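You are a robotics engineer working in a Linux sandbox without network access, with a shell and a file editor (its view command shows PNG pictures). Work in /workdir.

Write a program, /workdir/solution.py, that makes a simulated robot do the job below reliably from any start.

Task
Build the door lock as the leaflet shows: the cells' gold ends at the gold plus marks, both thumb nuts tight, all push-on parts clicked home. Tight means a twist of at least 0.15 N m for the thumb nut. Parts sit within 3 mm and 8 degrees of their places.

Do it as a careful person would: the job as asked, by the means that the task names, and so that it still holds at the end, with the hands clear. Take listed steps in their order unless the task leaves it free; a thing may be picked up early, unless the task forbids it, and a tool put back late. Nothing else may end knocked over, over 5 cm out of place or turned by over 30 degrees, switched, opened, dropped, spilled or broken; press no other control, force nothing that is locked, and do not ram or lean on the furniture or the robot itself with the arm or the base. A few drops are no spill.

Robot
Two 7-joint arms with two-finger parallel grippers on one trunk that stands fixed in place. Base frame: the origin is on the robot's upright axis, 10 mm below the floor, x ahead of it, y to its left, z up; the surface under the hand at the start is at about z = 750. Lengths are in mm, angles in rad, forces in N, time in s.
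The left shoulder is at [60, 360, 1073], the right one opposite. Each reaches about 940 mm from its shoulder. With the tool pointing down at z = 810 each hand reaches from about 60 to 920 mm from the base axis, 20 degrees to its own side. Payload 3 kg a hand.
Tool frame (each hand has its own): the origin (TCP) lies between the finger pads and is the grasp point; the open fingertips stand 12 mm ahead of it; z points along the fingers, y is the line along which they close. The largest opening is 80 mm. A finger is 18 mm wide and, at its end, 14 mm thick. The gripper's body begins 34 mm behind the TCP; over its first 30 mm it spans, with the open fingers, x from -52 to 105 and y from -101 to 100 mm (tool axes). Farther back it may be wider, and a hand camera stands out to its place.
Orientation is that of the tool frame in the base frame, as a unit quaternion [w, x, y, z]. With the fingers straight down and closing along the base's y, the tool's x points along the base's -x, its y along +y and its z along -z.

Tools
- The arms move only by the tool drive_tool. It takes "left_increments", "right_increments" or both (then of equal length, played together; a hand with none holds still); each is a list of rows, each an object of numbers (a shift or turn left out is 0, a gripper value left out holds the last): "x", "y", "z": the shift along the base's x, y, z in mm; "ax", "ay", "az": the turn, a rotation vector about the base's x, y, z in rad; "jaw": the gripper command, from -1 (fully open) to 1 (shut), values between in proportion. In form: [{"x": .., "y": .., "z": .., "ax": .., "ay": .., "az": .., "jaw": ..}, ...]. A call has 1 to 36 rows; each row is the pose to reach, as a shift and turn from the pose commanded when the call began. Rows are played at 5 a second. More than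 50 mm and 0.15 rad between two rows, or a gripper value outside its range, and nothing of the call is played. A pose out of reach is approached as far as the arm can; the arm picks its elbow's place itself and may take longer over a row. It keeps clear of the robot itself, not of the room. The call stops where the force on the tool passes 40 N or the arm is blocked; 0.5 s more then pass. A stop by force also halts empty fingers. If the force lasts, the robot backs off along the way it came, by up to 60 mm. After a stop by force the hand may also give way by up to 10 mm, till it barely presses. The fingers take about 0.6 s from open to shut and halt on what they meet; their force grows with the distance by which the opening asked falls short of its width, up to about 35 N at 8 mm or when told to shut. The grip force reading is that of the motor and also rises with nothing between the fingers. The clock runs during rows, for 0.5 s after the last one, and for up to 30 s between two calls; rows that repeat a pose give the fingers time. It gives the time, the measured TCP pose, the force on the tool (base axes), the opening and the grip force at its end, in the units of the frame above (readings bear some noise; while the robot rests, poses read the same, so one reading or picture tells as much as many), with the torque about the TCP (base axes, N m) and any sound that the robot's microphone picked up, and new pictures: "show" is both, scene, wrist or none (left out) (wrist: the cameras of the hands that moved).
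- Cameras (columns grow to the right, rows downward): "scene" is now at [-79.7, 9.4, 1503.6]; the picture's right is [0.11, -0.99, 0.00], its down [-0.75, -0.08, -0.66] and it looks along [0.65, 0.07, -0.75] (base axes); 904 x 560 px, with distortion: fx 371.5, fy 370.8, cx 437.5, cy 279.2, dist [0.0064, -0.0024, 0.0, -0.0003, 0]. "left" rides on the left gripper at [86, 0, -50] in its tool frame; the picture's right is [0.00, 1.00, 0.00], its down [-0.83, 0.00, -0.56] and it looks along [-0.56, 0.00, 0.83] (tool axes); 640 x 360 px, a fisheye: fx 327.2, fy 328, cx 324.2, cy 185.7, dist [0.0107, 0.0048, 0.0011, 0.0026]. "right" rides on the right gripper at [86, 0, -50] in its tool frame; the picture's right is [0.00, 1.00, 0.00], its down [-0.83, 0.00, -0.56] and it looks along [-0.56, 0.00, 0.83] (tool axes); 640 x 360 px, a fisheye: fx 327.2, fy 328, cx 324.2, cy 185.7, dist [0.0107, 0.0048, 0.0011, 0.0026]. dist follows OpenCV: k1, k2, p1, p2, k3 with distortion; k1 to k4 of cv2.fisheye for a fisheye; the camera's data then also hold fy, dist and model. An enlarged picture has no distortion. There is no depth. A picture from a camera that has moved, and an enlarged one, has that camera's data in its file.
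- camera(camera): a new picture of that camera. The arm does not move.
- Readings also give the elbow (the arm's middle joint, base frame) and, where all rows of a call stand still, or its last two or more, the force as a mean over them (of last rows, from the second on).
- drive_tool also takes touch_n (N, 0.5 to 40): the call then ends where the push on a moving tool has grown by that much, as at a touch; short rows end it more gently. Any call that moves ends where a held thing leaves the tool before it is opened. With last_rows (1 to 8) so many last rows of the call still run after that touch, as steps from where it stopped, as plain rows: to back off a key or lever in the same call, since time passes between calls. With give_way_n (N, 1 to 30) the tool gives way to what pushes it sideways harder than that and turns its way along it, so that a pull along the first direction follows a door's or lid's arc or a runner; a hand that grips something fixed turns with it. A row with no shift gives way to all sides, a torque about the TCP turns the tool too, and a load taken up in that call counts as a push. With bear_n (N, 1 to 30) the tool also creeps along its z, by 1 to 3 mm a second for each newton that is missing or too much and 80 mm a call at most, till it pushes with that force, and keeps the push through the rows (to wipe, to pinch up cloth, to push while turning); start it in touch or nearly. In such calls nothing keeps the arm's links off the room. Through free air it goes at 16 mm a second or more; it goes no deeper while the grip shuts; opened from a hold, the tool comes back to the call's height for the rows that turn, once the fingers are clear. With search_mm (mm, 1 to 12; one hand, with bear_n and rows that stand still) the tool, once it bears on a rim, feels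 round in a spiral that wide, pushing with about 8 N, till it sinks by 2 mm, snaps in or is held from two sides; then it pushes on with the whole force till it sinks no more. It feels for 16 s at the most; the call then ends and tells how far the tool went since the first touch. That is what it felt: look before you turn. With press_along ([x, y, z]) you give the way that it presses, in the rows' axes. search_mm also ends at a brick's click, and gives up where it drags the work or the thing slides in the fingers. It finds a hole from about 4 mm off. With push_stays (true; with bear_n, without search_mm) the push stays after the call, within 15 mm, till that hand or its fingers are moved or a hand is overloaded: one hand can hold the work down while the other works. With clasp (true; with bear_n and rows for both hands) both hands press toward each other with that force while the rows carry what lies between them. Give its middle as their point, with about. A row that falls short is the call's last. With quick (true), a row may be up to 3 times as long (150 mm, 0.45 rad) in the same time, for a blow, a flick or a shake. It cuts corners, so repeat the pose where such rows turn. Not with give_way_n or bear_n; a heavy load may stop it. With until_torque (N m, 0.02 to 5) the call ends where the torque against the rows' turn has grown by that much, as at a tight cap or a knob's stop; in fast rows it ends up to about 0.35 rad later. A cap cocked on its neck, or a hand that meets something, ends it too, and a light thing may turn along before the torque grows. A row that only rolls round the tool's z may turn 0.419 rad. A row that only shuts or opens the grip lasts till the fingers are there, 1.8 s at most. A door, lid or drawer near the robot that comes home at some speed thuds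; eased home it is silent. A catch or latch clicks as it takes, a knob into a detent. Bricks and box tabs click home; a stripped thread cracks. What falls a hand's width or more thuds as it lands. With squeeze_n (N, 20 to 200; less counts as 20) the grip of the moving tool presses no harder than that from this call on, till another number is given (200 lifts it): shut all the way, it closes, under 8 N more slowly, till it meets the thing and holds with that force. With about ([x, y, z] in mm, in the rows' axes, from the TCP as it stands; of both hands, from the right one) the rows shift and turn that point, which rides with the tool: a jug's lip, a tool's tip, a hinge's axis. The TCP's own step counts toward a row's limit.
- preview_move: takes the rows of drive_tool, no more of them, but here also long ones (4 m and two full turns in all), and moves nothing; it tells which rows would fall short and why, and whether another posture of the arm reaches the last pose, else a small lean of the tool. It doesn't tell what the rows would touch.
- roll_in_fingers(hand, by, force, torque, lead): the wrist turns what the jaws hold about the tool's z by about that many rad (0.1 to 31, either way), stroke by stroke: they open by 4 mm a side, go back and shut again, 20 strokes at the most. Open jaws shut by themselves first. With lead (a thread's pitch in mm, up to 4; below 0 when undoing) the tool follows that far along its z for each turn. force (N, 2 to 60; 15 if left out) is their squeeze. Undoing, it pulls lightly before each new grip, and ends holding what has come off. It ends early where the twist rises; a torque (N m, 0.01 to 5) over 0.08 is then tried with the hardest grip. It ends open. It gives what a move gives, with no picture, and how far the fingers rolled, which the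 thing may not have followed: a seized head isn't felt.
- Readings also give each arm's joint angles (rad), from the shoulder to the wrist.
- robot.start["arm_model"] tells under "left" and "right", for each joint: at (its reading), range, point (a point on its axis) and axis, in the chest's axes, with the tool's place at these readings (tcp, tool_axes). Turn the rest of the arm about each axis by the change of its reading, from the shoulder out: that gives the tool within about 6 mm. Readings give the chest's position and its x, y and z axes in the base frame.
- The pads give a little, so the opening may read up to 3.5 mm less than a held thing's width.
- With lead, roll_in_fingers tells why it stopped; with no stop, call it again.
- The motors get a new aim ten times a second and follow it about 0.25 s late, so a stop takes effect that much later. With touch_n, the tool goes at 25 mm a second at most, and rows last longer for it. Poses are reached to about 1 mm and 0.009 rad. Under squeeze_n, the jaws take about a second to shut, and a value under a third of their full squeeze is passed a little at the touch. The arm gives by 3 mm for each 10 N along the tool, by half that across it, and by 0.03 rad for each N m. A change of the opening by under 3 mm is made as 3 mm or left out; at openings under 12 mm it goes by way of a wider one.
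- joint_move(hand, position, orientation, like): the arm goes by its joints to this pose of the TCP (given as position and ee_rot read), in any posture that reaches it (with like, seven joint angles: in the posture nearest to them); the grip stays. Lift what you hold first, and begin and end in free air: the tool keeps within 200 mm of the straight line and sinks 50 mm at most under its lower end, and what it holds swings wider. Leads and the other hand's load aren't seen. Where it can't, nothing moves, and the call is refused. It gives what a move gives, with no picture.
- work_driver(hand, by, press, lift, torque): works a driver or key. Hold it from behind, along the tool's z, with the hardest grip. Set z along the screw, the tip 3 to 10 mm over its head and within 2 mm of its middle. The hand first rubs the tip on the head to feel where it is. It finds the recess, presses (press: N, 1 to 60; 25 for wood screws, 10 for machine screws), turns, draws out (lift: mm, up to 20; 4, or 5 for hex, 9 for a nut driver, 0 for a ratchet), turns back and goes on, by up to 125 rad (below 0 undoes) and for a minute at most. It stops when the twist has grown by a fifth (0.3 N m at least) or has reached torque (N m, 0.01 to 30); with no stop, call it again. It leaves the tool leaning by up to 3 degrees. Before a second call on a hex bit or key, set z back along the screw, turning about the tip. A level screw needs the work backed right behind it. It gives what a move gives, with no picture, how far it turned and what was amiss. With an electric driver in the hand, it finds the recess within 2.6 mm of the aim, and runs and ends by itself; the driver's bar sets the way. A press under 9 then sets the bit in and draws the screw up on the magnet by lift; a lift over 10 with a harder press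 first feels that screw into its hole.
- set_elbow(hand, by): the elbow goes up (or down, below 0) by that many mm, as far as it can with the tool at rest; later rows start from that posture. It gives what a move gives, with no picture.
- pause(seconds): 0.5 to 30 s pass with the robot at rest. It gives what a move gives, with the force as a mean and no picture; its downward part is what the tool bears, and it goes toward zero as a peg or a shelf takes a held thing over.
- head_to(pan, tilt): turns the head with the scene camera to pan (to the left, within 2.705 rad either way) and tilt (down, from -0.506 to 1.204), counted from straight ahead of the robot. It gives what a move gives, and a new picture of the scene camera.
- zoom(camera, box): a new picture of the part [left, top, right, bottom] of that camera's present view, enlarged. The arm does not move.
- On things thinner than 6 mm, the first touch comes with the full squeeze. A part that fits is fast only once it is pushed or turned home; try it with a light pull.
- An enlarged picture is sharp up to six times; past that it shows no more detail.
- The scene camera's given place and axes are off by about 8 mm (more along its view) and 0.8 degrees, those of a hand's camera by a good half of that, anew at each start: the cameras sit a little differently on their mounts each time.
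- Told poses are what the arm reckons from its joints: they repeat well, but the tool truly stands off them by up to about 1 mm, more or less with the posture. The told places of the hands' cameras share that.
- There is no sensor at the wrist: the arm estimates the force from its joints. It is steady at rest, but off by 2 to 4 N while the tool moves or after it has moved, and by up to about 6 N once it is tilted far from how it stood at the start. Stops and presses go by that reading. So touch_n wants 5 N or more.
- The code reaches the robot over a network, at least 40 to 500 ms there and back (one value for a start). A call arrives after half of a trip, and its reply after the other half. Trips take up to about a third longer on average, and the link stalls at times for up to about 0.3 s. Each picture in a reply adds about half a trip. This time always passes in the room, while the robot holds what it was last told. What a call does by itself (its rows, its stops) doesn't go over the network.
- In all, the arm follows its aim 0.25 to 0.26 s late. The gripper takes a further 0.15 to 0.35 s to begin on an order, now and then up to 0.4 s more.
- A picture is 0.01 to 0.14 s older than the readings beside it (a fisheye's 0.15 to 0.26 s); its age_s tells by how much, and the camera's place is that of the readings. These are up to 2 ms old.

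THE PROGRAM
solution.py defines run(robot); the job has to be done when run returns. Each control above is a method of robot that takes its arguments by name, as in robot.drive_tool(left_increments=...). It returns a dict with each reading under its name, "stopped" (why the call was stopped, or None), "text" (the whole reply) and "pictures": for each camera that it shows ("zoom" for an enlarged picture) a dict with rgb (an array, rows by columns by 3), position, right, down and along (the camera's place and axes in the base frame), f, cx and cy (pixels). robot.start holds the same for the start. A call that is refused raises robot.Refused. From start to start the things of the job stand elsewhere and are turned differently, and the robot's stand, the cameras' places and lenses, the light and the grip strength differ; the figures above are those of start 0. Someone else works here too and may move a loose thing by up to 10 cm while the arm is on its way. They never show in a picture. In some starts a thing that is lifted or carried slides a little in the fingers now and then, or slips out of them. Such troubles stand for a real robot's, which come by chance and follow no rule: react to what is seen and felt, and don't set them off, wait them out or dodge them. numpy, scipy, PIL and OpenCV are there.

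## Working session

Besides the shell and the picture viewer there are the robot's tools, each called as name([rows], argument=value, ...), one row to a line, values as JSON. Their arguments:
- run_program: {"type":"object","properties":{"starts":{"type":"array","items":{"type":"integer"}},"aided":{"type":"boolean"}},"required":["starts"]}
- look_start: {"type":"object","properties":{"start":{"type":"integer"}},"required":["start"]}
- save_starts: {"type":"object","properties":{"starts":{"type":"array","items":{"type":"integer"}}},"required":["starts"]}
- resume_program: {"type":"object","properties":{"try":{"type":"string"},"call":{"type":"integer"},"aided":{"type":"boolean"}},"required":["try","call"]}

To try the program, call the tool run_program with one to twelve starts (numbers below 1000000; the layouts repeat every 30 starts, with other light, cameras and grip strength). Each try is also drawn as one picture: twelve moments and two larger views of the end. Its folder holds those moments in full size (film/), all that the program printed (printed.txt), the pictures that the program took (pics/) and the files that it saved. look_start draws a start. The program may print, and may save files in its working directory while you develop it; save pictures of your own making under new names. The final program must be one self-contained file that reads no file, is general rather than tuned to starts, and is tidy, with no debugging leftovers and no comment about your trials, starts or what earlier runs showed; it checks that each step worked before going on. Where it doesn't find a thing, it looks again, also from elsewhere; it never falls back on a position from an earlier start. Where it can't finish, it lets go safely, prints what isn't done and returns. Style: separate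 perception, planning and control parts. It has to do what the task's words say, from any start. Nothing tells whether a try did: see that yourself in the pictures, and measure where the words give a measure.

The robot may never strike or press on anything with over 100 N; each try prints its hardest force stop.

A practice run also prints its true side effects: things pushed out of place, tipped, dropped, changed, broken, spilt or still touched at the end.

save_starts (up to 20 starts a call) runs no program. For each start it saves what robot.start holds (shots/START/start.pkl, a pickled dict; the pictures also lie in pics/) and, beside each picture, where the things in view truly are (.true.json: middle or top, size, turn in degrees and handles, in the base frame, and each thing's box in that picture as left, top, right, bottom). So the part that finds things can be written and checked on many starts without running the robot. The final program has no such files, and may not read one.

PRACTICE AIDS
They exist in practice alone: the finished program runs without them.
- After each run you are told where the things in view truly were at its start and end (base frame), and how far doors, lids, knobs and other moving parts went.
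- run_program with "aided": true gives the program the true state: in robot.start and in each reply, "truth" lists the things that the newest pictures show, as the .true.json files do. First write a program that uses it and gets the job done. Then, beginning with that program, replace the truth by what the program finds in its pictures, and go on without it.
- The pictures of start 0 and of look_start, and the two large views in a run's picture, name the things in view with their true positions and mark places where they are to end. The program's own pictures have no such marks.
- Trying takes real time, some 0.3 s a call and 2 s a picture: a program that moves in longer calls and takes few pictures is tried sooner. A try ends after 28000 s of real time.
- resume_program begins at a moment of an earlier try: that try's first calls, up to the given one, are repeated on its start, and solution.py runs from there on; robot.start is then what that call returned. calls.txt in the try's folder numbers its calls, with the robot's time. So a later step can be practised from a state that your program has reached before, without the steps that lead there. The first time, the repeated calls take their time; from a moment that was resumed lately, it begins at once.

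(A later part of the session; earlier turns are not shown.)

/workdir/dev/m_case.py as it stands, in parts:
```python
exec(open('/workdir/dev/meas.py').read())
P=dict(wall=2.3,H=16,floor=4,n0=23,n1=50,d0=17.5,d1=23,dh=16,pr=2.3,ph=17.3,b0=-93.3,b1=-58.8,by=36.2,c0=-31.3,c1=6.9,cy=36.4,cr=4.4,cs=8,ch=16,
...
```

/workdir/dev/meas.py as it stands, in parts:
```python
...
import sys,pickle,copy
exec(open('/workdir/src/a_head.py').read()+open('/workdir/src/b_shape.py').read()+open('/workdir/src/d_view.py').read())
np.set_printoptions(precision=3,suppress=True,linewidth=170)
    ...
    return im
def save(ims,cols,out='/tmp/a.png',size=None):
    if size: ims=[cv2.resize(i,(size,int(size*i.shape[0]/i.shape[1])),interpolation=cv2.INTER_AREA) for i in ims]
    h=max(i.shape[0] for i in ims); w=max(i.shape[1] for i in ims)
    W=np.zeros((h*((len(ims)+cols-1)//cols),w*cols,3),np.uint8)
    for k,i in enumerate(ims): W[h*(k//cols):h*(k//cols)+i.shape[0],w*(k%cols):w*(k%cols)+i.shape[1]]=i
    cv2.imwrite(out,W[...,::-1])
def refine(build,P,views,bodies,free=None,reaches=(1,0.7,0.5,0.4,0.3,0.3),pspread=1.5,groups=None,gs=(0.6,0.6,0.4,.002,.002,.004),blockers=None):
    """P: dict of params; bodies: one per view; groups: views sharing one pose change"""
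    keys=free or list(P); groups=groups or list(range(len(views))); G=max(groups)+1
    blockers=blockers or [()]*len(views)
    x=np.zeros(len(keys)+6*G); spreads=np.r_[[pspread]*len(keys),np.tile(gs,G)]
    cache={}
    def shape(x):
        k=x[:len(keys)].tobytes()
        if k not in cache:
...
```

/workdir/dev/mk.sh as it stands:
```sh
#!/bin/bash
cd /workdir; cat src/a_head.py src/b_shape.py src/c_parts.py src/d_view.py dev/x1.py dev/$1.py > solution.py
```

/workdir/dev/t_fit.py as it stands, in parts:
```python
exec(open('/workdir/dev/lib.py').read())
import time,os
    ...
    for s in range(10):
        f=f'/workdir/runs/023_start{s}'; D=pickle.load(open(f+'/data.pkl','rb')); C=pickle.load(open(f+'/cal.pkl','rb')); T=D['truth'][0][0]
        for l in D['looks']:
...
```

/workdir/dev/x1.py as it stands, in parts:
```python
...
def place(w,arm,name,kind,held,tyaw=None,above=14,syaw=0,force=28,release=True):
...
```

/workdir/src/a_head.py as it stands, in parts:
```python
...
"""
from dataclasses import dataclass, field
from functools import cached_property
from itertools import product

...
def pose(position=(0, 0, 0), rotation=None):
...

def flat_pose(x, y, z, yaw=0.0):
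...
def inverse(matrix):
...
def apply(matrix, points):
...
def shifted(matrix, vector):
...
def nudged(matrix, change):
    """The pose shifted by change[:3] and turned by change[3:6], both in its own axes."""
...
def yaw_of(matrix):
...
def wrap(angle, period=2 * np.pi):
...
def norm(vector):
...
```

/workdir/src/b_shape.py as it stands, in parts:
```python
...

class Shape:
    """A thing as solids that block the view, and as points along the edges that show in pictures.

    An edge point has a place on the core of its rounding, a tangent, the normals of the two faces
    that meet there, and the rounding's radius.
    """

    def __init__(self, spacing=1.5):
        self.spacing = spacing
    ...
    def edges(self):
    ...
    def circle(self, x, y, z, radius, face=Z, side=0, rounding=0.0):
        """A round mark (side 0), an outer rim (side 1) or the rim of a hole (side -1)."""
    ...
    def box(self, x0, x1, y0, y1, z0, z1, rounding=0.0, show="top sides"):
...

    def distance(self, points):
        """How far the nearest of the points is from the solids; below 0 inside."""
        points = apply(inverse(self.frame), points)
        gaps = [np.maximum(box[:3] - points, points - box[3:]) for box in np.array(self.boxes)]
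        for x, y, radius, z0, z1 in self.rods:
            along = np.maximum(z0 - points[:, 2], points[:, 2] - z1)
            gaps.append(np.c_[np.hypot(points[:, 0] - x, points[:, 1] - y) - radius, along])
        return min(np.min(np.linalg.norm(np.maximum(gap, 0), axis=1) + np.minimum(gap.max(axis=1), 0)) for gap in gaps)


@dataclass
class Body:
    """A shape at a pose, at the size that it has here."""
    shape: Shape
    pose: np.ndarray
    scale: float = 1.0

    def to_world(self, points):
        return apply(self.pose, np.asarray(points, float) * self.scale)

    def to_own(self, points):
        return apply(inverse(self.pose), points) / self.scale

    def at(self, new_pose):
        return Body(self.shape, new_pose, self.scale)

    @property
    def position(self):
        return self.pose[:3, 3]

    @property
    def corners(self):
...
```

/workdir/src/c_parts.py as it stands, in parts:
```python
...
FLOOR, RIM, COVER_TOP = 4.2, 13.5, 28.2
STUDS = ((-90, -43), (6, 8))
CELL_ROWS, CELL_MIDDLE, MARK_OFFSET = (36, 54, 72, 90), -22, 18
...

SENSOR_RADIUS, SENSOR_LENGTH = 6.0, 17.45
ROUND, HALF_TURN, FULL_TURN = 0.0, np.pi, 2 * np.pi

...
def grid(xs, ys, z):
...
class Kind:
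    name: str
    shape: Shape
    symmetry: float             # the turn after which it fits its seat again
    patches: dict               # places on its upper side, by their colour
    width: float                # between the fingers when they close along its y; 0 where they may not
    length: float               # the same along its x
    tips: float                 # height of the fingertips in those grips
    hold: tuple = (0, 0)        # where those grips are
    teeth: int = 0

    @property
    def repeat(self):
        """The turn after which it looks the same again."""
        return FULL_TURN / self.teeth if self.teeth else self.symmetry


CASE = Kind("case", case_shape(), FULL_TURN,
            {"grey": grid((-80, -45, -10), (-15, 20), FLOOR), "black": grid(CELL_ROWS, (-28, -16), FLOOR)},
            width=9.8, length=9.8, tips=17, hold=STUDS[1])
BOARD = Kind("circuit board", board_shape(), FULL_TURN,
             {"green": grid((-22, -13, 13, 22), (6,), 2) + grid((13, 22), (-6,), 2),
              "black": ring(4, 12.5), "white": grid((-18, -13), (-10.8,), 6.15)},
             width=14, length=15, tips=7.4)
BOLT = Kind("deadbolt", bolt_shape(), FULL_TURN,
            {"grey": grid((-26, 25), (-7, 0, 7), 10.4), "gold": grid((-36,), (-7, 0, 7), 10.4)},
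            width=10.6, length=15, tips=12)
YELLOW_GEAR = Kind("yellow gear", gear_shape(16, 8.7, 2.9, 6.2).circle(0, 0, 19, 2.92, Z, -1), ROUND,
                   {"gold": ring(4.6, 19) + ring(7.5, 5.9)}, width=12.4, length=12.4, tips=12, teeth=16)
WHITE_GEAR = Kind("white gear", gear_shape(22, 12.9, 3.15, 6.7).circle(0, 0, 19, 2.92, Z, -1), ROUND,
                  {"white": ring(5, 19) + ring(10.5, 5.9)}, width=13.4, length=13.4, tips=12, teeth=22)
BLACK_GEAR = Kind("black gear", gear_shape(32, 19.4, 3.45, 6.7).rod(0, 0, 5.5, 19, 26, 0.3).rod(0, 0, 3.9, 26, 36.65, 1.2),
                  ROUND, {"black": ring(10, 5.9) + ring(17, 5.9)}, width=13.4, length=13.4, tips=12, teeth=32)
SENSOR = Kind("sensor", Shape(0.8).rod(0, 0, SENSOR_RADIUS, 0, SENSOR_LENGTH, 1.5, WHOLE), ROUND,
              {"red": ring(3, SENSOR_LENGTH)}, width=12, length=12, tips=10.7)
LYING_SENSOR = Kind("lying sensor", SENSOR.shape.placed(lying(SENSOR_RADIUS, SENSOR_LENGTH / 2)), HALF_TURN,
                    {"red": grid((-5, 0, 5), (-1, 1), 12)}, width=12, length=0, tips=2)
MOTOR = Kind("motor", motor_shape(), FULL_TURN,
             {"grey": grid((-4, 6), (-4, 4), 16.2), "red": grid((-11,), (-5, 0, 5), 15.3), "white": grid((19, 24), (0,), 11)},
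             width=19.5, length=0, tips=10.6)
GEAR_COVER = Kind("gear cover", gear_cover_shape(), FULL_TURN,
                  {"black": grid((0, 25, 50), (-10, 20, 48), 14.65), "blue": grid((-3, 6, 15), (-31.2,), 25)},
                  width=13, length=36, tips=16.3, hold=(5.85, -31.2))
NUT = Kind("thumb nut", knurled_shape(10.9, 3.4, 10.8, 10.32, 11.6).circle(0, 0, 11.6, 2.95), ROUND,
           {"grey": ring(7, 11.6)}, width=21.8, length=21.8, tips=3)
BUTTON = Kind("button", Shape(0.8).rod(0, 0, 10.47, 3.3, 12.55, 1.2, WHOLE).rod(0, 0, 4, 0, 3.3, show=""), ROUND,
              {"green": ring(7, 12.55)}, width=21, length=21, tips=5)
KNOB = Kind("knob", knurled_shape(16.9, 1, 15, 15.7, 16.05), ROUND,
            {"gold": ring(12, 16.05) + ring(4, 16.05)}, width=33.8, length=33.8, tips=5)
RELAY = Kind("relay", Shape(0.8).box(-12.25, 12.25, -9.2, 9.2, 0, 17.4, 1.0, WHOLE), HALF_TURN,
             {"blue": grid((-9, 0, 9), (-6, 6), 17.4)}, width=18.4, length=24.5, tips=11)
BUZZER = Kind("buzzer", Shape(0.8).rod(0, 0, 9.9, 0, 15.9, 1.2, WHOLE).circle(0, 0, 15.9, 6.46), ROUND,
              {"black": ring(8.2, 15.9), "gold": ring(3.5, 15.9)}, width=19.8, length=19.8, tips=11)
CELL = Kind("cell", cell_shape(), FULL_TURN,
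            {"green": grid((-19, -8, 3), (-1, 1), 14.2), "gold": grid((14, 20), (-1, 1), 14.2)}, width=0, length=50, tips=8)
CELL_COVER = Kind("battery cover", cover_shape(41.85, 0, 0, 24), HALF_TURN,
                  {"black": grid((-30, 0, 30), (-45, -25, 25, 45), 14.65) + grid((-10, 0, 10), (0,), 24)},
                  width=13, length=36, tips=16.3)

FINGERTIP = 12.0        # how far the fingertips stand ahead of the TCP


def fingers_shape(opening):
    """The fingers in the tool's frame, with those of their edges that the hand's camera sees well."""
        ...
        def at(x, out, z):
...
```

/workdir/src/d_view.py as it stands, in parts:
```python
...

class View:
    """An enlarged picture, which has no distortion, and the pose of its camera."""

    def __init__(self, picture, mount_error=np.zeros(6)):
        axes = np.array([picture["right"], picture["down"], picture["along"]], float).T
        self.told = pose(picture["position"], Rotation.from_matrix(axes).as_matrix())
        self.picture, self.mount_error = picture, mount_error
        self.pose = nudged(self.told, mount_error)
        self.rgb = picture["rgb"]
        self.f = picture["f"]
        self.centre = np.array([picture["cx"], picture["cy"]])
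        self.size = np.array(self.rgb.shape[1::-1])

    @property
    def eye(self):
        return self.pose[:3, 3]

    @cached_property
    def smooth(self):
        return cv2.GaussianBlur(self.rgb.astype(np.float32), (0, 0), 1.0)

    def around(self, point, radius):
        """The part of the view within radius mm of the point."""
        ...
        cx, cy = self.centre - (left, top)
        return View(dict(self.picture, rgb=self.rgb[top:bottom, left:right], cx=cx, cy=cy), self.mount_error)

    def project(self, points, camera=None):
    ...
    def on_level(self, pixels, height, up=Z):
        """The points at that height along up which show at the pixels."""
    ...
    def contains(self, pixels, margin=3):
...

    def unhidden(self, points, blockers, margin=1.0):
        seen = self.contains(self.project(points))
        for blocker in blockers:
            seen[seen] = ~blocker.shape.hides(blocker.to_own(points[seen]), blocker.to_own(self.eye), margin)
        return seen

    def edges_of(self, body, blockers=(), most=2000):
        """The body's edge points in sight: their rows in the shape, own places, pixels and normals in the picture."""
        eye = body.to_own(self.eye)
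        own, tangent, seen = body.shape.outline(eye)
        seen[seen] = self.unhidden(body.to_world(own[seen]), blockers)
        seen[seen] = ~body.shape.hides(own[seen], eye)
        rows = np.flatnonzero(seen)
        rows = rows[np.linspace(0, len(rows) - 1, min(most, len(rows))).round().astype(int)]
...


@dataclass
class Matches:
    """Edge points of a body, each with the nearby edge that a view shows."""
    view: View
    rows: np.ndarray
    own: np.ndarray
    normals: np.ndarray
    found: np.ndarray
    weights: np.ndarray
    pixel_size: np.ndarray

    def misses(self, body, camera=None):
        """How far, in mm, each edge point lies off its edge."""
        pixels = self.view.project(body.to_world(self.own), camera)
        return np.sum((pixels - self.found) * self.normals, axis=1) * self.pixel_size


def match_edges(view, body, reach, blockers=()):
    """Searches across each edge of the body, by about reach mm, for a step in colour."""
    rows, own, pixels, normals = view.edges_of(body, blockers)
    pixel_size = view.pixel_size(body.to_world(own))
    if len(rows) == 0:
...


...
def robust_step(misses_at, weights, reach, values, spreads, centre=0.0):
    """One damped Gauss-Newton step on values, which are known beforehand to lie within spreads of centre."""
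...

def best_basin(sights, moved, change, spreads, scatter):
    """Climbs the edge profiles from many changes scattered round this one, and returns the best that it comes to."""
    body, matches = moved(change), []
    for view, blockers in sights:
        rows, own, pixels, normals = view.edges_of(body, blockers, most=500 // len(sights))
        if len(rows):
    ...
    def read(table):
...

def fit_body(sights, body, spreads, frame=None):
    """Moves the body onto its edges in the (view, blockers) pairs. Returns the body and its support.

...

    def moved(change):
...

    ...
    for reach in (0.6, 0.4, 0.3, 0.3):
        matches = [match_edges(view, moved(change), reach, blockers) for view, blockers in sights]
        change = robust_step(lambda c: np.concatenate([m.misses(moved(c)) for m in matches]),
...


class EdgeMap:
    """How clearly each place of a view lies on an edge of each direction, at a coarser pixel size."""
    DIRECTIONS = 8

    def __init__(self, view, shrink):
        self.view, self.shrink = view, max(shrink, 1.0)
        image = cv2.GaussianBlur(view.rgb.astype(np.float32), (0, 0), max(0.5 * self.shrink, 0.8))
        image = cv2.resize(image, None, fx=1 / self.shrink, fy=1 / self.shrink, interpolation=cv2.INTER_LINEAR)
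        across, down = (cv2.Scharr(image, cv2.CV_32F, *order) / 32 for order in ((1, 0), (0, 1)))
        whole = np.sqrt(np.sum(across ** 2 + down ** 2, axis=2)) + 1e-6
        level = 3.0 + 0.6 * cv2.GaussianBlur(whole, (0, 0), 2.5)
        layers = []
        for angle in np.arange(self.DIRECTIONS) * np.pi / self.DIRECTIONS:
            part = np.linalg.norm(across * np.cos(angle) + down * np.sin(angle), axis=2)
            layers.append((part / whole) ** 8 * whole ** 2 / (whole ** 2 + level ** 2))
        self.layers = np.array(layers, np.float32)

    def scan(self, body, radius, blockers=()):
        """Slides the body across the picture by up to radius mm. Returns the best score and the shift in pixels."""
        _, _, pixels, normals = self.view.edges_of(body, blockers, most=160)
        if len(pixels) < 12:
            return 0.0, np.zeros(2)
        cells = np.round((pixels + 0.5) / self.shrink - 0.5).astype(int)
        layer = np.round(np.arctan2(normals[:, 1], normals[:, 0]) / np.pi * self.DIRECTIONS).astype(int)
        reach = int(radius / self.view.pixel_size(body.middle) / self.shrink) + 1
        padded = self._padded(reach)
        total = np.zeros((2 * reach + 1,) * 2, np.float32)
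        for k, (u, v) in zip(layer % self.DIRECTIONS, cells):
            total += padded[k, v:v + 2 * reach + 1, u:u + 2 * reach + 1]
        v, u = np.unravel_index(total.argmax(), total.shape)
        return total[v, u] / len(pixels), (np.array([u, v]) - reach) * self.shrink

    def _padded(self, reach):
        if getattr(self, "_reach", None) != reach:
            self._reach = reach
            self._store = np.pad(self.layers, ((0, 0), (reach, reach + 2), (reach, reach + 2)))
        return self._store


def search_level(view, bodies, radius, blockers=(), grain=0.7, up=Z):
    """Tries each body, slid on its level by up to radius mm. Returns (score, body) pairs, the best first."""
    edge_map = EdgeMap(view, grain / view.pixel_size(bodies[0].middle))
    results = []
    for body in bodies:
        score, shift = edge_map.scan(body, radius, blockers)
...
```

```bash
cd /workdir && python - <<'E'
import re
def sub(path, old, new, count=1):
    s=open(path).read(); assert old in s, (path, old); open(path,'w').write(s.replace(old,new) if count==0 else s.replace(old,new,count))
sub('src/a_head.py','from dataclasses import dataclass, field\nfrom functools import cached_property\nfrom itertools import product','from dataclasses import dataclass, field, replace\nfrom functools import cached_property, lru_cache, partial\nfrom itertools import islice, product')
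p='src/b_shape.py'
s=open(p).read()
i=s.index('    def distance(self, points):\n        """How far the nearest'); j=s.index('@dataclass\nclass Body')
s=s[:i]+'''    def distance(self, points):
        """How far the nearest of the points is from the solids, up to FAR; below 0 inside."""
        near = np.all((points > self.corners.min(axis=0) - FAR) & (points < self.corners.max(axis=0) + FAR), axis=1)
        if not near.any():
            return FAR
        points = apply(inverse(self.frame), points[near])
        gaps = [np.maximum(box[:3] - points, points - box[3:]) for box in np.array(self.boxes)]
        for x, y, radius, z0, z1 in self.rods:
            along = np.maximum(z0 - points[:, 2], points[:, 2] - z1)
            gaps.append(np.c_[np.hypot(points[:, 0] - x, points[:, 1] - y) - radius, along])
        return min(FAR, *(np.min(np.linalg.norm(np.maximum(gap, 0), axis=1) + np.minimum(gap.max(axis=1), 0))
                          for gap in gaps))


class Group(Shape):
    """Several shapes as one."""

    def __init__(self, members):
        super().__init__()
        corners = np.vstack([member.corners for member in members])
        self.members, self.rows = members, [member.edges for member in members]
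        self.boxes = [(*corners.min(axis=0), *corners.max(axis=0))]

    def hides(self, points, eye, margin=-0.25):
        return np.any([member.hides(points, eye, margin) for member in self.members], axis=0)

    def distance(self, points):
        return min(member.distance(points) for member in self.members)


'''+s[j:]
s=s.replace('class Shape:','FAR = 15.0      # a gap beyond which its size is of no interest\n\n\nclass Shape:',1)
s=s.replace('@dataclass\nclass Body','@dataclass(eq=False)\nclass Body')
open(p,'w').write(s)

p='src/d_view.py'
s=open(p).read()
i=s.index('class View:'); j=s.index('    @property\n    def eye')
s=s[:i]+'''@dataclass
class Camera:
    """How a camera truly sits on its mount, and how white looks to it."""
    mount_error: np.ndarray = field(default_factory=lambda: np.zeros(6))
    white: np.ndarray = field(default_factory=lambda: np.full(3, 230.0))


class View:
    """An enlarged picture, which has no distortion, its camera's pose, and the bodies known to block the sight."""

    def __init__(self, picture, camera, blockers=()):
        axes = np.array([picture["right"], picture["down"], picture["along"]], float).T
        self.told = pose(picture["position"], Rotation.from_matrix(axes).as_matrix())
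        self.picture, self.camera, self.blockers = picture, camera, blockers
        self.pose = nudged(self.told, camera.mount_error)
        self.rgb = picture["rgb"]
        self.f = picture["f"]
        self.centre = np.array([picture["cx"], picture["cy"]])
        self.size = np.array(self.rgb.shape[1::-1])

'''+s[j:]
s=s.replace('cx=cx, cy=cy), self.mount_error)\n','cx=cx, cy=cy), self.camera, self.blockers)\n\n    def behind(self, *bodies):\n        return View(self.picture, self.camera, (*self.blockers, *bodies))\n')
s=s.replace('''    def unhidden(self, points, blockers, margin=1.0):
        seen = self.contains(self.project(points))
        for blocker in blockers:
            seen[seen] = ~blocker.shape.hides(blocker.to_own(points[seen]), blocker.to_own(self.eye), margin)
        return seen

    def edges_of(self, body, blockers=(), most=2000):''','''    def shows(self, body, own):
        """Which of these points of the body are in sight."""
        points = body.to_world(own)
        seen = self.contains(self.project(points))
        for blocker, margin in [(blocker, 1.0) for blocker in self.blockers] + [(body, -0.25)]:
            seen[seen] = ~blocker.shape.hides(blocker.to_own(points[seen]), blocker.to_own(self.eye), margin)
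        return seen

    def edges_of(self, body, most=2000):''')
s=s.replace('''        eye = body.to_own(self.eye)
        own, tangent, seen = body.shape.outline(eye)
        seen[seen] = self.unhidden(body.to_world(own[seen]), blockers)
        seen[seen] = ~body.shape.hides(own[seen], eye)
''','''        own, tangent, seen = body.shape.outline(body.to_own(self.eye))
        seen[seen] = self.shows(body, own[seen])
''')
s=s.replace('def match_edges(view, body, reach, blockers=()):','def match_edges(view, body, reach):').replace('view.edges_of(body, blockers)','view.edges_of(body)')
s=s.replace('def best_basin(sights,','def best_basin(views,').replace('''    for view, blockers in sights:
        rows, own, pixels, normals = view.edges_of(body, blockers, most=500 // len(sights))''','''    for view in views:
        rows, own, pixels, normals = view.edges_of(body, most=500 // len(views))''')
s=s.replace('def fit_body(sights,','def fit_body(views,').replace('its edges in the (view, blockers) pairs.','its edges in the views.').replace('best_basin(sights,','best_basin(views,')
s=s.replace('match_edges(view, moved(change), reach, blockers) for view, blockers in sights]','match_edges(view, moved(change), reach) for view in views]')
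i=s.index('class EdgeMap:')
s=s[:i]+'''class EdgeMap:
    """How clearly each place of a view lies on an edge of each direction, at a coarser pixel size."""
    DIRECTIONS = 8

    def __init__(self, view, shrink, reach):
        self.view, self.shrink = view, max(shrink, 1.0)
        self.reach = int(reach / self.shrink) + 1
        image = cv2.GaussianBlur(view.rgb.astype(np.float32), (0, 0), max(0.5 * self.shrink, 0.8))
        image = cv2.resize(image, None, fx=1 / self.shrink, fy=1 / self.shrink, interpolation=cv2.INTER_LINEAR)
        across, down = (cv2.Scharr(image, cv2.CV_32F, *order) / 32 for order in ((1, 0), (0, 1)))
        whole = np.sqrt(np.sum(across ** 2 + down ** 2, axis=2)) + 1e-6
        level = 3.0 + 0.6 * cv2.GaussianBlur(whole, (0, 0), 2.5)
        layers = []
        for angle in np.arange(self.DIRECTIONS) * np.pi / self.DIRECTIONS:
            part = np.linalg.norm(across * np.cos(angle) + down * np.sin(angle), axis=2)
            layers.append(np.pad((part / whole) ** 8 * whole ** 2 / (whole ** 2 + level ** 2), (self.reach, self.reach + 2)))
        self.layers = np.array(layers, np.float32)

    def scan(self, body):
        """Slides the body across the picture within reach. Returns the best score and the shift in pixels."""
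        _, _, pixels, normals = self.view.edges_of(body, most=160)
        if len(pixels) < 12:
            return 0.0, np.zeros(2)
        cells = np.round((pixels + 0.5) / self.shrink - 0.5).astype(int)
        layer = np.round(np.arctan2(normals[:, 1], normals[:, 0]) / np.pi * self.DIRECTIONS).astype(int)
        side = 2 * self.reach + 1
        total = np.zeros((side, side), np.float32)
        for k, (u, v) in zip(layer % self.DIRECTIONS, cells):
            total += self.layers[k, v:v + side, u:u + side]
        v, u = np.unravel_index(total.argmax(), total.shape)
        return total[v, u] / len(pixels), (np.array([u, v]) - self.reach) * self.shrink


def search_level(view, bodies, radius, grain=0.7, up=Z):
    """Tries each body, slid on its level by up to radius mm. Returns (score, body) pairs, the best first."""
    middles = [body.to_world(view.edges_of(bodies[0])[1].mean(axis=0)) for body in bodies[:1]]
    pixel_size = view.pixel_size(bodies[0].middle)
    edge_map = EdgeMap(view, grain / pixel_size, radius / pixel_size)
    results = []
    for body in bodies:
        score, shift = edge_map.scan(body)
        middle = body.to_world(body.shape.edges[:, :3].mean(axis=0))
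        step = view.on_level(view.project(middle) + shift, middle @ up, up) - middle
        results.append((score, body.at(shifted(body.pose, step))))
    return sorted(results, key=lambda result: -result[0])

'''
s=s.replace('    middles = [body.to_world(view.edges_of(bodies[0])[1].mean(axis=0)) for body in bodies[:1]]\n','')
# shift is converted at the middle of the edges that are in sight
s=s.replace('''    def scan(self, body):
        """Slides the body across the picture within reach. Returns the best score and the shift in pixels."""
        _, _, pixels, normals = self.view.edges_of(body, most=160)
        if len(pixels) < 12:
            return 0.0, np.zeros(2)''','''    def scan(self, body, up):
        """Slides the body, at right angles to up, as far as the reach. Returns the best score and the body there."""
        _, own, pixels, normals = self.view.edges_of(body, most=160)
        if len(pixels) < 12:
            return 0.0, body''')
s=s.replace('''        return total[v, u] / len(pixels), (np.array([u, v]) - self.reach) * self.shrink
''','''        middle = body.to_world(own.mean(axis=0))
        pixel = self.view.project(middle) + (np.array([u, v]) - self.reach) * self.shrink
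        return total[v, u] / len(pixels), body.at(shifted(body.pose, self.view.on_level(pixel, middle @ up, up) - middle))
''')
i=s.index('    results = []\n    for body in bodies:')
s=s[:i]+'    return sorted((edge_map.scan(body, up) for body in bodies), key=lambda found: -found[0])\n\n'
open(p,'w').write(s)

p='src/c_parts.py'
sub(p,'''SENSOR_RADIUS, SENSOR_LENGTH = 6.0, 17.45
''','''SENSOR_RADIUS, SENSOR_LENGTH, SENSOR_CHAMFER = 6.0, 17.45, 1.15
''')
sub(p,'width=12, length=0, tips=2)','width=12, length=SENSOR_LENGTH, tips=2, upright=SENSOR)')
sub(p,'''    teeth: int = 0
''','''    teeth: int = 0
    upright: "Kind" = None      # what a part that lies on its side becomes when stood up
''')
sub(p,'''FINGERTIP = 12.0 ''','''
LOOSE, TIGHT, SNAP, THREAD = "loose", "tight", "snap", "thread"


@dataclass(frozen=True, eq=False)
class Seat:
    kind: Kind
    place: tuple        # x, y, z and yaw in the case
    entry: float        # how far above its place the part first meets the lock
    fit: str = LOOSE

    def pose_in(self, lock):
        return lock.pose @ flat_pose(*np.multiply(self.place[:3], lock.scale), *self.place[3:])


def leaflet_seats(plus_ends):
    """The seats in the leaflet's order. plus_ends tells for each cell's row whether its plus mark is toward +y or -y."""
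    return [Seat(BOARD, (-12, 36, 7.8), 7), Seat(BOLT, (-75, 36, FLOOR), 12.5),
            Seat(YELLOW_GEAR, (-3.55, -20.5, FLOOR), 12.5), Seat(WHITE_GEAR, (-21.5, -2, FLOOR), 12.5),
            Seat(BLACK_GEAR, (-58, -2, FLOOR), 12.5),
            Seat(SENSOR, (-64.1, -42.2, FLOOR), 5, TIGHT), Seat(MOTOR, (-28, -40.75, FLOOR), 6.5, SNAP),
            Seat(GEAR_COVER, (-42.5, 0, 14.2), 16),
            *(Seat(NUT, (*stud, 29.9), 9, THREAD) for stud in STUDS),
            Seat(BUTTON, (-12, 36, 25.3), 4, SNAP), Seat(KNOB, (-58, -2, 30.3), 11, SNAP),
            Seat(RELAY, (80.1, 33, FLOOR), 5.5, SNAP), Seat(BUZZER, (41.9, 32.6, FLOOR), 4.5, SNAP),
            *(Seat(CELL, (x, CELL_MIDDLE, FLOOR, end * np.pi / 2), 11, TIGHT) for x, end in zip(CELL_ROWS, plus_ends)),
            Seat(CELL_COVER, (63, 0, 14), 7, SNAP)]


FINGERTIP = 12.0 ''')
E
cat > src/e_survey.py <<'E'

# Ranges of hue (degrees), saturation and brightness.
COLOURS = {"red": ((-25, 18), (0.45, 1), (0.25, 2)), "gold": ((14, 65), (0.36, 1), (0.2, 2)),
           "green": ((85, 178), (0.3, 1), (0.15, 2)), "blue": ((180, 250), (0.36, 1), (0.35, 2)),
           "black": ((-30, 330), (0, 0.45), (0, 0.42)), "grey": ((-30, 330), (0, 0.3), (0.25, 2)),
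           "white": ((-30, 330), (0, 0.25), (0.72, 2))}


def has_colour(rgb, names):
    """Which of the pixels, 0 to 1 with white at 1, have one of the named colours."""
    hsv = cv2.cvtColor(np.float32(rgb).reshape(1, -1, 3), cv2.COLOR_RGB2HSV).reshape(rgb.shape)
    hsv[..., 0] = (hsv[..., 0] + 30) % 360 - 30
    ranges = [np.transpose(COLOURS[name]) for name in names]
    return np.any([np.all((hsv >= low) & (hsv <= high), axis=-1) for low, high in ranges], axis=0)


def colours_on(view, body, places):
    """The colours of those of the body's places that are in sight, with white at 1."""
    colours = view.colours(view.project(body.to_world(places))) / view.camera.white
    return colours[view.shows(body, places)]


def colour_match(view, kind, body):
    """The share of the kind's patches that show their colour where the body is."""
    seen = {name: colours_on(view, body, places) for name, places in kind.patches.items()}
    return np.mean([np.mean(has_colour(colours, [name])) for name, colours in seen.items() if len(colours)] or 0.0)


@dataclass(eq=False)
class Part:
    """A thing of a known kind, and how well its edges and colours were borne out when it was seen."""
    kind: Kind
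    body: Body
    support: float = 1.0
    colour: float = 1.0

    @property
    def merit(self):
        return self.support + 0.7 * self.colour


def spot(view, kind, guesses, radius, spreads=(3, 3, 1, 0.002, 0.002, 0.1)):
    """The best sighting of the kind, turned any way, within radius of one of the guessed bodies."""
    size = guesses[0].radius
    view = view.around(guesses[0].middle, 1.1 * size + radius)
    grain = max(0.8, size / 35)
    count = int(kind.repeat * size / (4 * grain)) + 1
    yaws = kind.repeat * wrap(np.arange(count) / count, 1)
    ranked = search_level(view, [guess.at(guess.pose @ flat_pose(0, 0, 0, yaw)) for guess in guesses for yaw in yaws],
                          radius, grain)[:12]
    ranked.sort(key=lambda found: -found[0] - 0.3 * colour_match(view, kind, found[1]))
    fits = [fit_body([view], body, spreads) for _, body in ranked[:2]]
    return max((Part(kind, body, share, colour_match(view, kind, body)) for body, share in fits), key=lambda part: part.merit)


def stitch(pictures):
    """Joins enlarged pictures of one camera into one picture."""
    focal = pictures[0]["f"]
    spans = [(np.array([(0, 0), p["rgb"].shape[1::-1]]) - (p["cx"], p["cy"])) * focal / p["f"] for p in pictures]
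    low, high = np.min(spans, axis=(0, 1)), np.max(spans, axis=(0, 1))
    size = tuple(int(length) for length in high - low)
    rgb = np.zeros((size[1], size[0], 3), np.uint8)
    for picture, span in zip(pictures, spans):
        matrix = np.c_[np.eye(2) * focal / picture["f"], span[0] - low]
        cv2.warpAffine(picture["rgb"], matrix, size, rgb, borderMode=cv2.BORDER_TRANSPARENT)
    return dict(pictures[0], rgb=rgb, cx=-low[0], cy=-low[1])


def regions(mask, least=30):
    """The pixels of each connected region of the mask, the largest first."""
    _, labels, stats, _ = cv2.connectedComponentsWithStats(mask.astype(np.uint8), connectivity=4)
    found = [np.argwhere(labels[top:top + height, left:left + width] == label)[:, ::-1] + (left, top)
             for label, (left, top, width, height, area) in enumerate(stats) if label and area >= least]
    return sorted(found, key=len, reverse=True)


def hull_mask(pixels, shape):
    hull = cv2.convexHull(np.round(pixels).astype(np.int32))
    return cv2.fillConvexPoly(np.zeros(shape, np.uint8), hull, 1).astype(bool)


class Survey:
    """The table as the head's camera shows it: where it is bare, and what lies on it."""
    SHRINK = 2

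    def __init__(self, view, level):
        self.view, self.level = view, level
        rgb = cv2.GaussianBlur(view.rgb, (0, 0), 1.2)[::self.SHRINK, ::self.SHRINK].astype(np.float32)
        brightness = rgb.min(axis=2)
        view.camera.white = np.median(rgb[brightness >= np.percentile(brightness, 97)], axis=0)
        self.rgb = rgb / view.camera.white
        bare = self._bare(rgb)
        rim = cv2.convexHull(regions(cv2.erode(bare.astype(np.uint8), np.ones((7, 7))))[0])[:, 0]
        self.table, self.table_rim = hull_mask(rim, bare.shape), self._on_table(rim)
        self.unexplained = self.table & ~bare
        self.leaflet = self._leaflet()

    @staticmethod
    def _bare(rgb):
        """The pixels that have the table's tone, which may change slowly across the picture."""
        red, green, blue = np.log(rgb + 12).transpose(2, 0, 1)
        tone = np.dstack([(red + green + blue) / 0.66, (blue - red) / 0.1, (2 * green - red - blue) / 0.1])
        height, width = red.shape
        usual = np.median(tone[height // 3:height * 3 // 4, width // 3:width * 2 // 3], axis=(0, 1))
        for limit in (1.5, 1.2, 1.0):
            bare = np.linalg.norm(tone - usual, axis=2) < limit
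            sums = cv2.resize(np.dstack([tone * bare[..., None], bare]), None, fx=0.125, fy=0.125, interpolation=cv2.INTER_AREA)
            sums = cv2.resize(cv2.GaussianBlur(sums, (0, 0), 4), (width, height))
            usual = sums[..., :3] / (sums[..., 3:] + 1e-6)
        return np.linalg.norm(tone - usual, axis=2) < 1.0

    def _on_table(self, pixels, height=0.0):
        return self.view.on_level(np.asarray(pixels) * self.SHRINK, self.level + height)

    def _leaflet(self):
        """A wall over the leaflet's lower edge, as a list of no or one body."""
        papers = regions(self.unexplained & has_colour(self.rgb, ["white"]), least=1500)
        if not papers:
            return []
        columns = np.unique(papers[0][:, 0])
        rim = np.array([(column, papers[0][papers[0][:, 0] == column, 1].max()) for column in columns])
        half = len(rim) // 2
        slope = np.median((rim[-half:, 1] - rim[:half, 1]) / (rim[-half:, 0] - rim[:half, 0]))
        line = slope * columns + np.median(rim[:, 1] - slope * columns)
        ends = np.c_[columns, line + 3][np.abs(rim[:, 1] - line) < 2][[0, -1]]
        above = papers[0][papers[0][:, 1] < np.interp(papers[0][:, 0], columns, line)]
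        self._explain(np.vstack([above, ends]))
        left, right = self._on_table(ends)
        wall = Shape().box(0, 150, -3, norm(left - right) + 3, 0, 360, show="")
        return [Body(wall, flat_pose(*right, np.arctan2(right[0] - left[0], left[1] - right[1])))]

    def _explain(self, pixels):
        self.unexplained &= cv2.dilate(hull_mask(pixels, self.table.shape).astype(np.uint8), np.ones((5, 5))) == 0

    def _outline(self, body):
        return self.view.project(body.to_world(body.shape.outline(body.to_own(self.view.eye))[0])) / self.SHRINK

    def _sightings(self, kind, scales):
        """The best sighting of the kind in each region that has its colours and is large enough."""
        mask = np.zeros(self.table.shape, np.uint8)
        mask[self.unexplained] = has_colour(self.rgb[self.unexplained], kind.patches)
        model = Body(kind.shape, np.eye(4), np.mean(scales))
        spreads = (5, 5, 0.1, 0.002, 0.002, 0.1, 1e-4 + np.ptp(scales) / 3)
        for region in regions(cv2.morphologyEx(mask, cv2.MORPH_CLOSE, np.ones((3, 3)))):
            points = self._on_table(region, model.middle[2])
            guess = pose((points.min(axis=0) + points.max(axis=0)) / 2 - model.middle * Z)
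            outline = np.float32(self._outline(model.at(guess)))
            colours = self.rgb[region[:, 1], region[:, 0]]
            if len(region) < 0.3 * cv2.contourArea(cv2.convexHull(outline)):
                continue
            if not all(has_colour(colours, [name]).any() for name in kind.patches):
                continue
            surplus = cv2.minEnclosingCircle(np.float32(region))[1] - cv2.minEnclosingCircle(outline)[1]
            radius = abs(surplus) * self.SHRINK * self.view.pixel_size(guess[:3, 3]) + norm(model.middle[:2]) + 6
            yield spot(self.view, kind, [Body(kind.shape, guess, scale) for scale in scales], radius, spreads)

    def find(self, kinds, scales):
        """A part of each of the kinds that shows, upright or lying; a kind may be listed several times."""
        wanted, found = list(kinds), []
        looks = list(dict.fromkeys(kinds)) + [kind for kind in LYING if kind.upright in kinds]
        sightings = [part for kind in looks for part in self._sightings(kind, scales)]
        for part in sorted(sightings, key=lambda part: -part.merit):
            outline, kind = self._outline(part.body), part.kind.upright or part.kind
            free = np.mean(self.unexplained[hull_mask(outline, self.table.shape)])
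            if kind in wanted and part.merit > 0.9 and free > 0.5:
                wanted.remove(kind)
                found.append(part)
                self._explain(outline)
        return found

    def clutter(self, height=14):
        """A box round each thing that is still unexplained."""
        boxes = []
        for region in regions(cv2.morphologyEx(self.unexplained.astype(np.uint8), cv2.MORPH_OPEN, np.ones((5, 5))), 60):
            (x, y), (length, width), angle = cv2.minAreaRect(np.float32(self._on_table(region, height / 3)[:, :2]))
            shape = Shape().box(-length / 2, length / 2, -width / 2, width / 2, 0, height, show="")
            boxes.append(Body(shape, flat_pose(x, y, self.level, np.radians(angle))))
        return boxes

E
python - <<'E'
p='/workdir/src/c_parts.py'; s=open(p).read()
s=s.replace('''width=13, length=36, tips=16.3)


LOOSE''','''width=13, length=36, tips=16.3)
LYING = [LYING_SENSOR]

LOOSE'''); open(p,'w').write(s)
E
cat > src/f_calib.py <<'E'

def lock_on(view, body, radius):
    """The edge matches of a body whose place in the view is only roughly known, or None."""
    middle = body.to_world(view.edges_of(body)[1].mean(axis=0))
    toward = view.eye - middle
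    guesses = [body.at(shifted(body.pose, toward * share)) for share in np.arange(-0.1, 0.101, 0.02)]
    grain = norm(toward) / 120
    frame = pose(middle, view.pose[:3, :3])
    fits = [fit_body([view], guess, (grain, grain, 3 * grain, 0.01, 0.01, 0.012), frame)
            for _, guess in search_level(view, guesses, radius, grain, frame[:3, 2])[:3]]
    best, share = max(fits, key=lambda fit: fit[1])
    return match_edges(view, best, 0.3) if share > 0.55 else None


MOUNT_SPREADS = np.array((5, 5, 8, 0.008, 0.008, 0.008))
POSTURE_SPREADS = (0.4, 0.4, 0.4, 0.002, 0.002, 0.002)


def fit_mount(on_fingers, fingers, on_case, case):
    """How a hand's camera truly sits, from matches on its own fingers and on the case. Returns that and the case."""
    def case_at(values):
        return Body(case.shape, nudged(case.pose, values[6:12]), case.scale * (1 + values[12]))

    def misses_at(values):
        postures = values[13:].reshape(-1, 6)
        body = case_at(values)
        return np.concatenate([m.misses(fingers, nudged(m.view.told, values)) for m in on_fingers] +
                              [m.misses(body, nudged(nudged(m.view.told, values), posture))
                               for m, posture in zip(on_case, postures)])

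    spreads = np.r_[MOUNT_SPREADS, 30, 30, 15, 0.001, 0.001, 0.05, 0.03, POSTURE_SPREADS * len(on_case)]
    values = np.zeros(len(spreads))
    weights = np.concatenate([matches.weights for matches in on_fingers + on_case])
    for reach in (100, 30, 3, 1, 0.5, 0.5):
        values = robust_step(misses_at, weights, reach, values, spreads)
    return values[:6], case_at(values)


def fit_head_mount(view, seen, known):
    """How the head's camera truly sits, from where it saw a body and where that is known to be."""
    pixels = view.project(seen.corners)

    def misses_at(values):
        return (view.project(known.corners, nudged(view.told, values)) - pixels).ravel() * view.pixel_size(known.middle)

    values = np.zeros(6)
    for reach in (300, 30, 30):
        values = robust_step(misses_at, np.full(pixels.size, 0.3), reach, values, 1.7 * MOUNT_SPREADS)
    return values


def grey_of(view, case):
    """The colour of the case's floor, by which one camera's white is carried over to another."""
    return np.median(colours_on(view, case, CASE.patches["grey"]), axis=0)


def plus_ends(view, case):
    """For each cell's row, whether its gold plus mark is toward the case's +y (1) or -y (-1)."""
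    def gold(x, end):
        middle = CELL_MIDDLE + end * MARK_OFFSET
        places = case.to_world(grid((x - 4, x + 4), (middle - 4, middle + 4), FLOOR))
        return np.sum(view.colours(view.project(places)) / view.camera.white @ (1, 0, -1))

    return [1 if gold(x, 1) > gold(x, -1) else -1 for x in CELL_ROWS]


def foot_first(view, sensor):
    """The lying sensor, turned so that its foot is at the end where a view from the side shows the chamfer's crease."""
    def crease(end):
        along = end * (SENSOR_LENGTH / 2 - SENSOR_CHAMFER + np.arange(-0.9, 0.7, 0.1))
        places = np.array([[(x, y, SENSOR_RADIUS + np.sqrt(SENSOR_RADIUS ** 2 - y ** 2)) for x in along]
                           for y in np.linspace(0, 4, 9) * np.sign(sensor.to_own(view.eye)[1])])
        profile = np.log(view.colours(view.project(sensor.to_world(places))).sum(axis=(0, 2)))
        fall = profile[:-3] - profile[3:]
        return np.max(fall[3:-3] - np.maximum(fall[:-6], fall[6:]))

    return sensor if crease(-1) > crease(1) else sensor.at(sensor.pose @ flat_pose(0, 0, 0, np.pi))

E
cat > dev/lib.py <<'E'
import sys,pickle,copy,glob,json,time,os
exec(''.join(open(f).read() for f in sorted(glob.glob('/workdir/src/[a-y]_*.py'))))
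np.set_printoptions(precision=3,suppress=True,linewidth=170)
def overlay(view,body,reach=0.3,up=1):
    im=cv2.resize(view.rgb,None,fx=up,fy=up,interpolation=cv2.INTER_CUBIC).copy()
    m=match_edges(view,body,reach); px=view.project(body.to_world(m.own)); ms=m.misses(body)
    for p,w,e,s in zip(px,m.weights,ms,m.pixel_size):
        c=(0,255,0) if w>0.1 and abs(e)<max(0.3,1.2*s) else (255,0,255)
        cv2.circle(im,tuple(np.round(((p+0.5)*up-0.5)*16).astype(int)),14,c,-1,cv2.LINE_AA,4)
    return im
_m=open('/workdir/dev/meas.py').read(); exec(_m[_m.index('def save'):_m.index('def refine')])
E
cat > dev/t_cal.py <<'E'
exec(open('/workdir/dev/lib.py').read())
ims=[]
for f in sys.argv[1:]:
    D=pickle.load(open(f+'/data.pkl','rb')); T=D['truth'][0]; head=Camera(); pic=stitch(D['tiles']); hv=View(pic,head)
    S=Survey(hv,740); seen=Body(CASE.shape,*pickle.load(open(f+'/case.pkl','rb'))); cams={}; cs=[]
    for h in ('left','right'):
        L=[l for l in D['looks'] if l['hand']==h]; cam=cams[h]=Camera(); fb=Body(fingers_shape(L[0]['width']),L[0]['pose'])
        of=[lock_on(View(l['pic'],cam),fb,14) for l in L if l['tag']=='finger']
        C=[l for l in L if l['tag']=='case'][:2]
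        oc=[lock_on(View(l['pic'],cam,[Body(fingers_shape(80),l['pose'])]),seen,40) for l in C]
        cam.mount_error,c=fit_mount(of,fb,oc,seen); cs.append(c); v=View(C[1]['pic'],cam)
        cam.white=cam.white*grey_of(v,c)/grey_of(hv,seen); print(f,h,cam.white.round(),plus_ends(v,c),end=' ')
    head.mount_error=fit_head_mount(hv,seen,c); print('head',head.mount_error[:3].round(),(head.mount_error[3:]*1e3).round())
    S=Survey(View(pic,head),c.position[2]); F=[]
    kinds=[s.kind for s in leaflet_seats([1]*4)]
    for g in ([CASE],[GEAR_COVER,CELL_COVER],[k for k in kinds if k not in (GEAR_COVER,CELL_COVER)]): F+=S.find(g,(c.scale,))
    print('   n',len(F),'err',np.array([min(norm((p.body.middle-t['centre'])[:2]) for p in F) for t in T]).round().astype(int))
    cl=S.clutter(); im=pic['rgb'].copy(); m=cv2.resize(S.unexplained.astype(np.uint8),im.shape[1::-1])>0; im[m]=im[m]//2+(120,0,0)
    for b in cl+S.leaflet: cv2.polylines(im,[cv2.convexHull(S.view.project(b.corners).astype(np.int32))],True,(255,255,0),2)
    ims.append(im[:,400:-400])
    pickle.dump(dict(level=c.position[2],scale=c.scale,parts=[(p.kind.name,p.body.pose) for p in F],boxes=[(b.shape.boxes,b.pose) for b in S.leaflet+cl],rim=S.table_rim),open(f+'/scene.pkl','wb'))
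    sen=[p for p in F if p.kind is LYING_SENSOR][0]
    for l in [l for l in D['looks'] if l['tag']=='sensor'][1:]:
        v=View(l['pic'],cams[l['hand']]); p=spot(v,LYING_SENSOR,[sen.body],10); b=foot_first(v,p.body); ty=[t for t in T if 'sensor' in t['name']][0]['yaw']
        print('   sensor',round(p.support,2),p.colour,'top is on the','right' if (v.project(b.to_world([5,0,6]))-v.project(b.to_world([0,0,6])))[0]>0 else 'left','yaw-truth',round(np.degrees(wrap(yaw_of(b.pose)-np.radians(ty)))))
save(ims[:6],2,out='/tmp/%s.png'%sys.argv[1][-1],size=950)
E
export OMP_NUM_THREADS=1; (python dev/t_cal.py runs/023_start[0-4] > /tmp/c1.txt 2>&1 & python dev/t_cal.py runs/023_start[5-9] > /tmp/c2.txt 2>&1; wait); cat /tmp/c1.txt /tmp/c2.txt | sed 's/runs.023_//g'
```

```text
start0 left [157. 151. 137.] [1, -1, 1, -1] start0 right [212. 206. 194.] [1, -1, 1, -1] head [ 1. -1. -2.] [ 1. -0. -1.]
   n 20 err [1 1 0 1 0 2 1 2 2 2 1 2 1 0 1 3]
   sensor 0.03 0.0 top is on the right yaw-truth -148
start1 left [246. 267. 266.] [1, -1, 1, -1] start1 right [197. 198. 194.] [1, -1, 1, -1] head [-19.   1.  16.] [-1. 12. 21.]
   n 20 err [ 3  8 11  3 17 13 10  7  8  9 11  9 14 15 18 26]
start2 left [193. 186. 183.] [1, -1, 1, -1] start2 right [202. 194. 193.] [1, -1, 1, -1] head [2. 8. 7.] [-3.  3.  2.]
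   n 20 err [3 3 4 2 4 2 1 3 3 3 4 3 2 1 1 1]
   sensor 1.0 1.0 top is on the left yaw-truth -179
start3 left [192. 197. 189.] [1, -1, 1, -1] start3 right [167. 171. 163.] [1, -1, 1, -1] head [-8. -7. -6.] [2. 0. 4.]
   n 20 err [2 2 6 3 1 3 1 6 7 7 8 4 4 4 5 1]
   sensor 0.4 0.0 top is on the right yaw-truth 172
start4 left [206. 202. 203.] [1, -1, 1, -1] start4 right [156. 159. 157.] [1, -1, 1, -1] head [ -6.  -1. -13.] [ 1. -7. -5.]
   n 20 err [1 1 6 1 1 4 4 2 2 3 3 1 1 1 2 1]
   sensor 1.0 1.0 top is on the right yaw-truth 180
start5 left [192. 197. 216.] [1, -1, 1, -1] start5 right [220. 213. 220.] [1, -1, 1, -1] head [  4.   4. -17.] [-1. -8. -9.]
   n 20 err [0 1 1 1 1 2 1 3 4 4 4 1 2 1 2 1]
   sensor 1.0 1.0 top is on the right yaw-truth 179
start6 left [176. 165. 175.] [1, -1, 1, -1] start6 right [185. 169. 172.] [-1, -1, 1, -1] head [-0.  2. -3.] [-1.  5.  5.]
   n 20 err [1 1 1 0 0 0 1 3 3 3 3 1 1 0 0 1]
   sensor 1.0 1.0 top is on the right yaw-truth 180
start7 left [219. 201. 197.] [1, -1, 1, -1] start7 right [217. 200. 196.] [1, -1, 1, -1] head [-6. 10.  8.] [-3. -5. -4.]
   n 20 err [4 3 4 3 4 5 4 4 4 4 4 4 3 5 6 5]
   sensor 1.0 1.0 top is on the left yaw-truth 180
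start8 left [195. 194. 175.] [1, -1, 1, -1] start8 right [227. 233. 224.] [1, -1, 1, -1] head [  5.  -3. -42.] [ 3. -4. -5.]
   n 20 err [ 2  6  7  3  6  9  3  9 10 10 12  6  5  6 10  5]
start9 left [156. 141. 139.] [1, -1, 1, -1] start9 right [160. 144. 143.] [1, -1, 1, -1] head [  4. -12.  10.] [  4. -14. -19.]
   n 20 err [ 3 14  5  9 10 11  9 11 11 12 13  4  6  7 10 12]
   sensor 1.0 1.0 top is on the right yaw-truth -180
```

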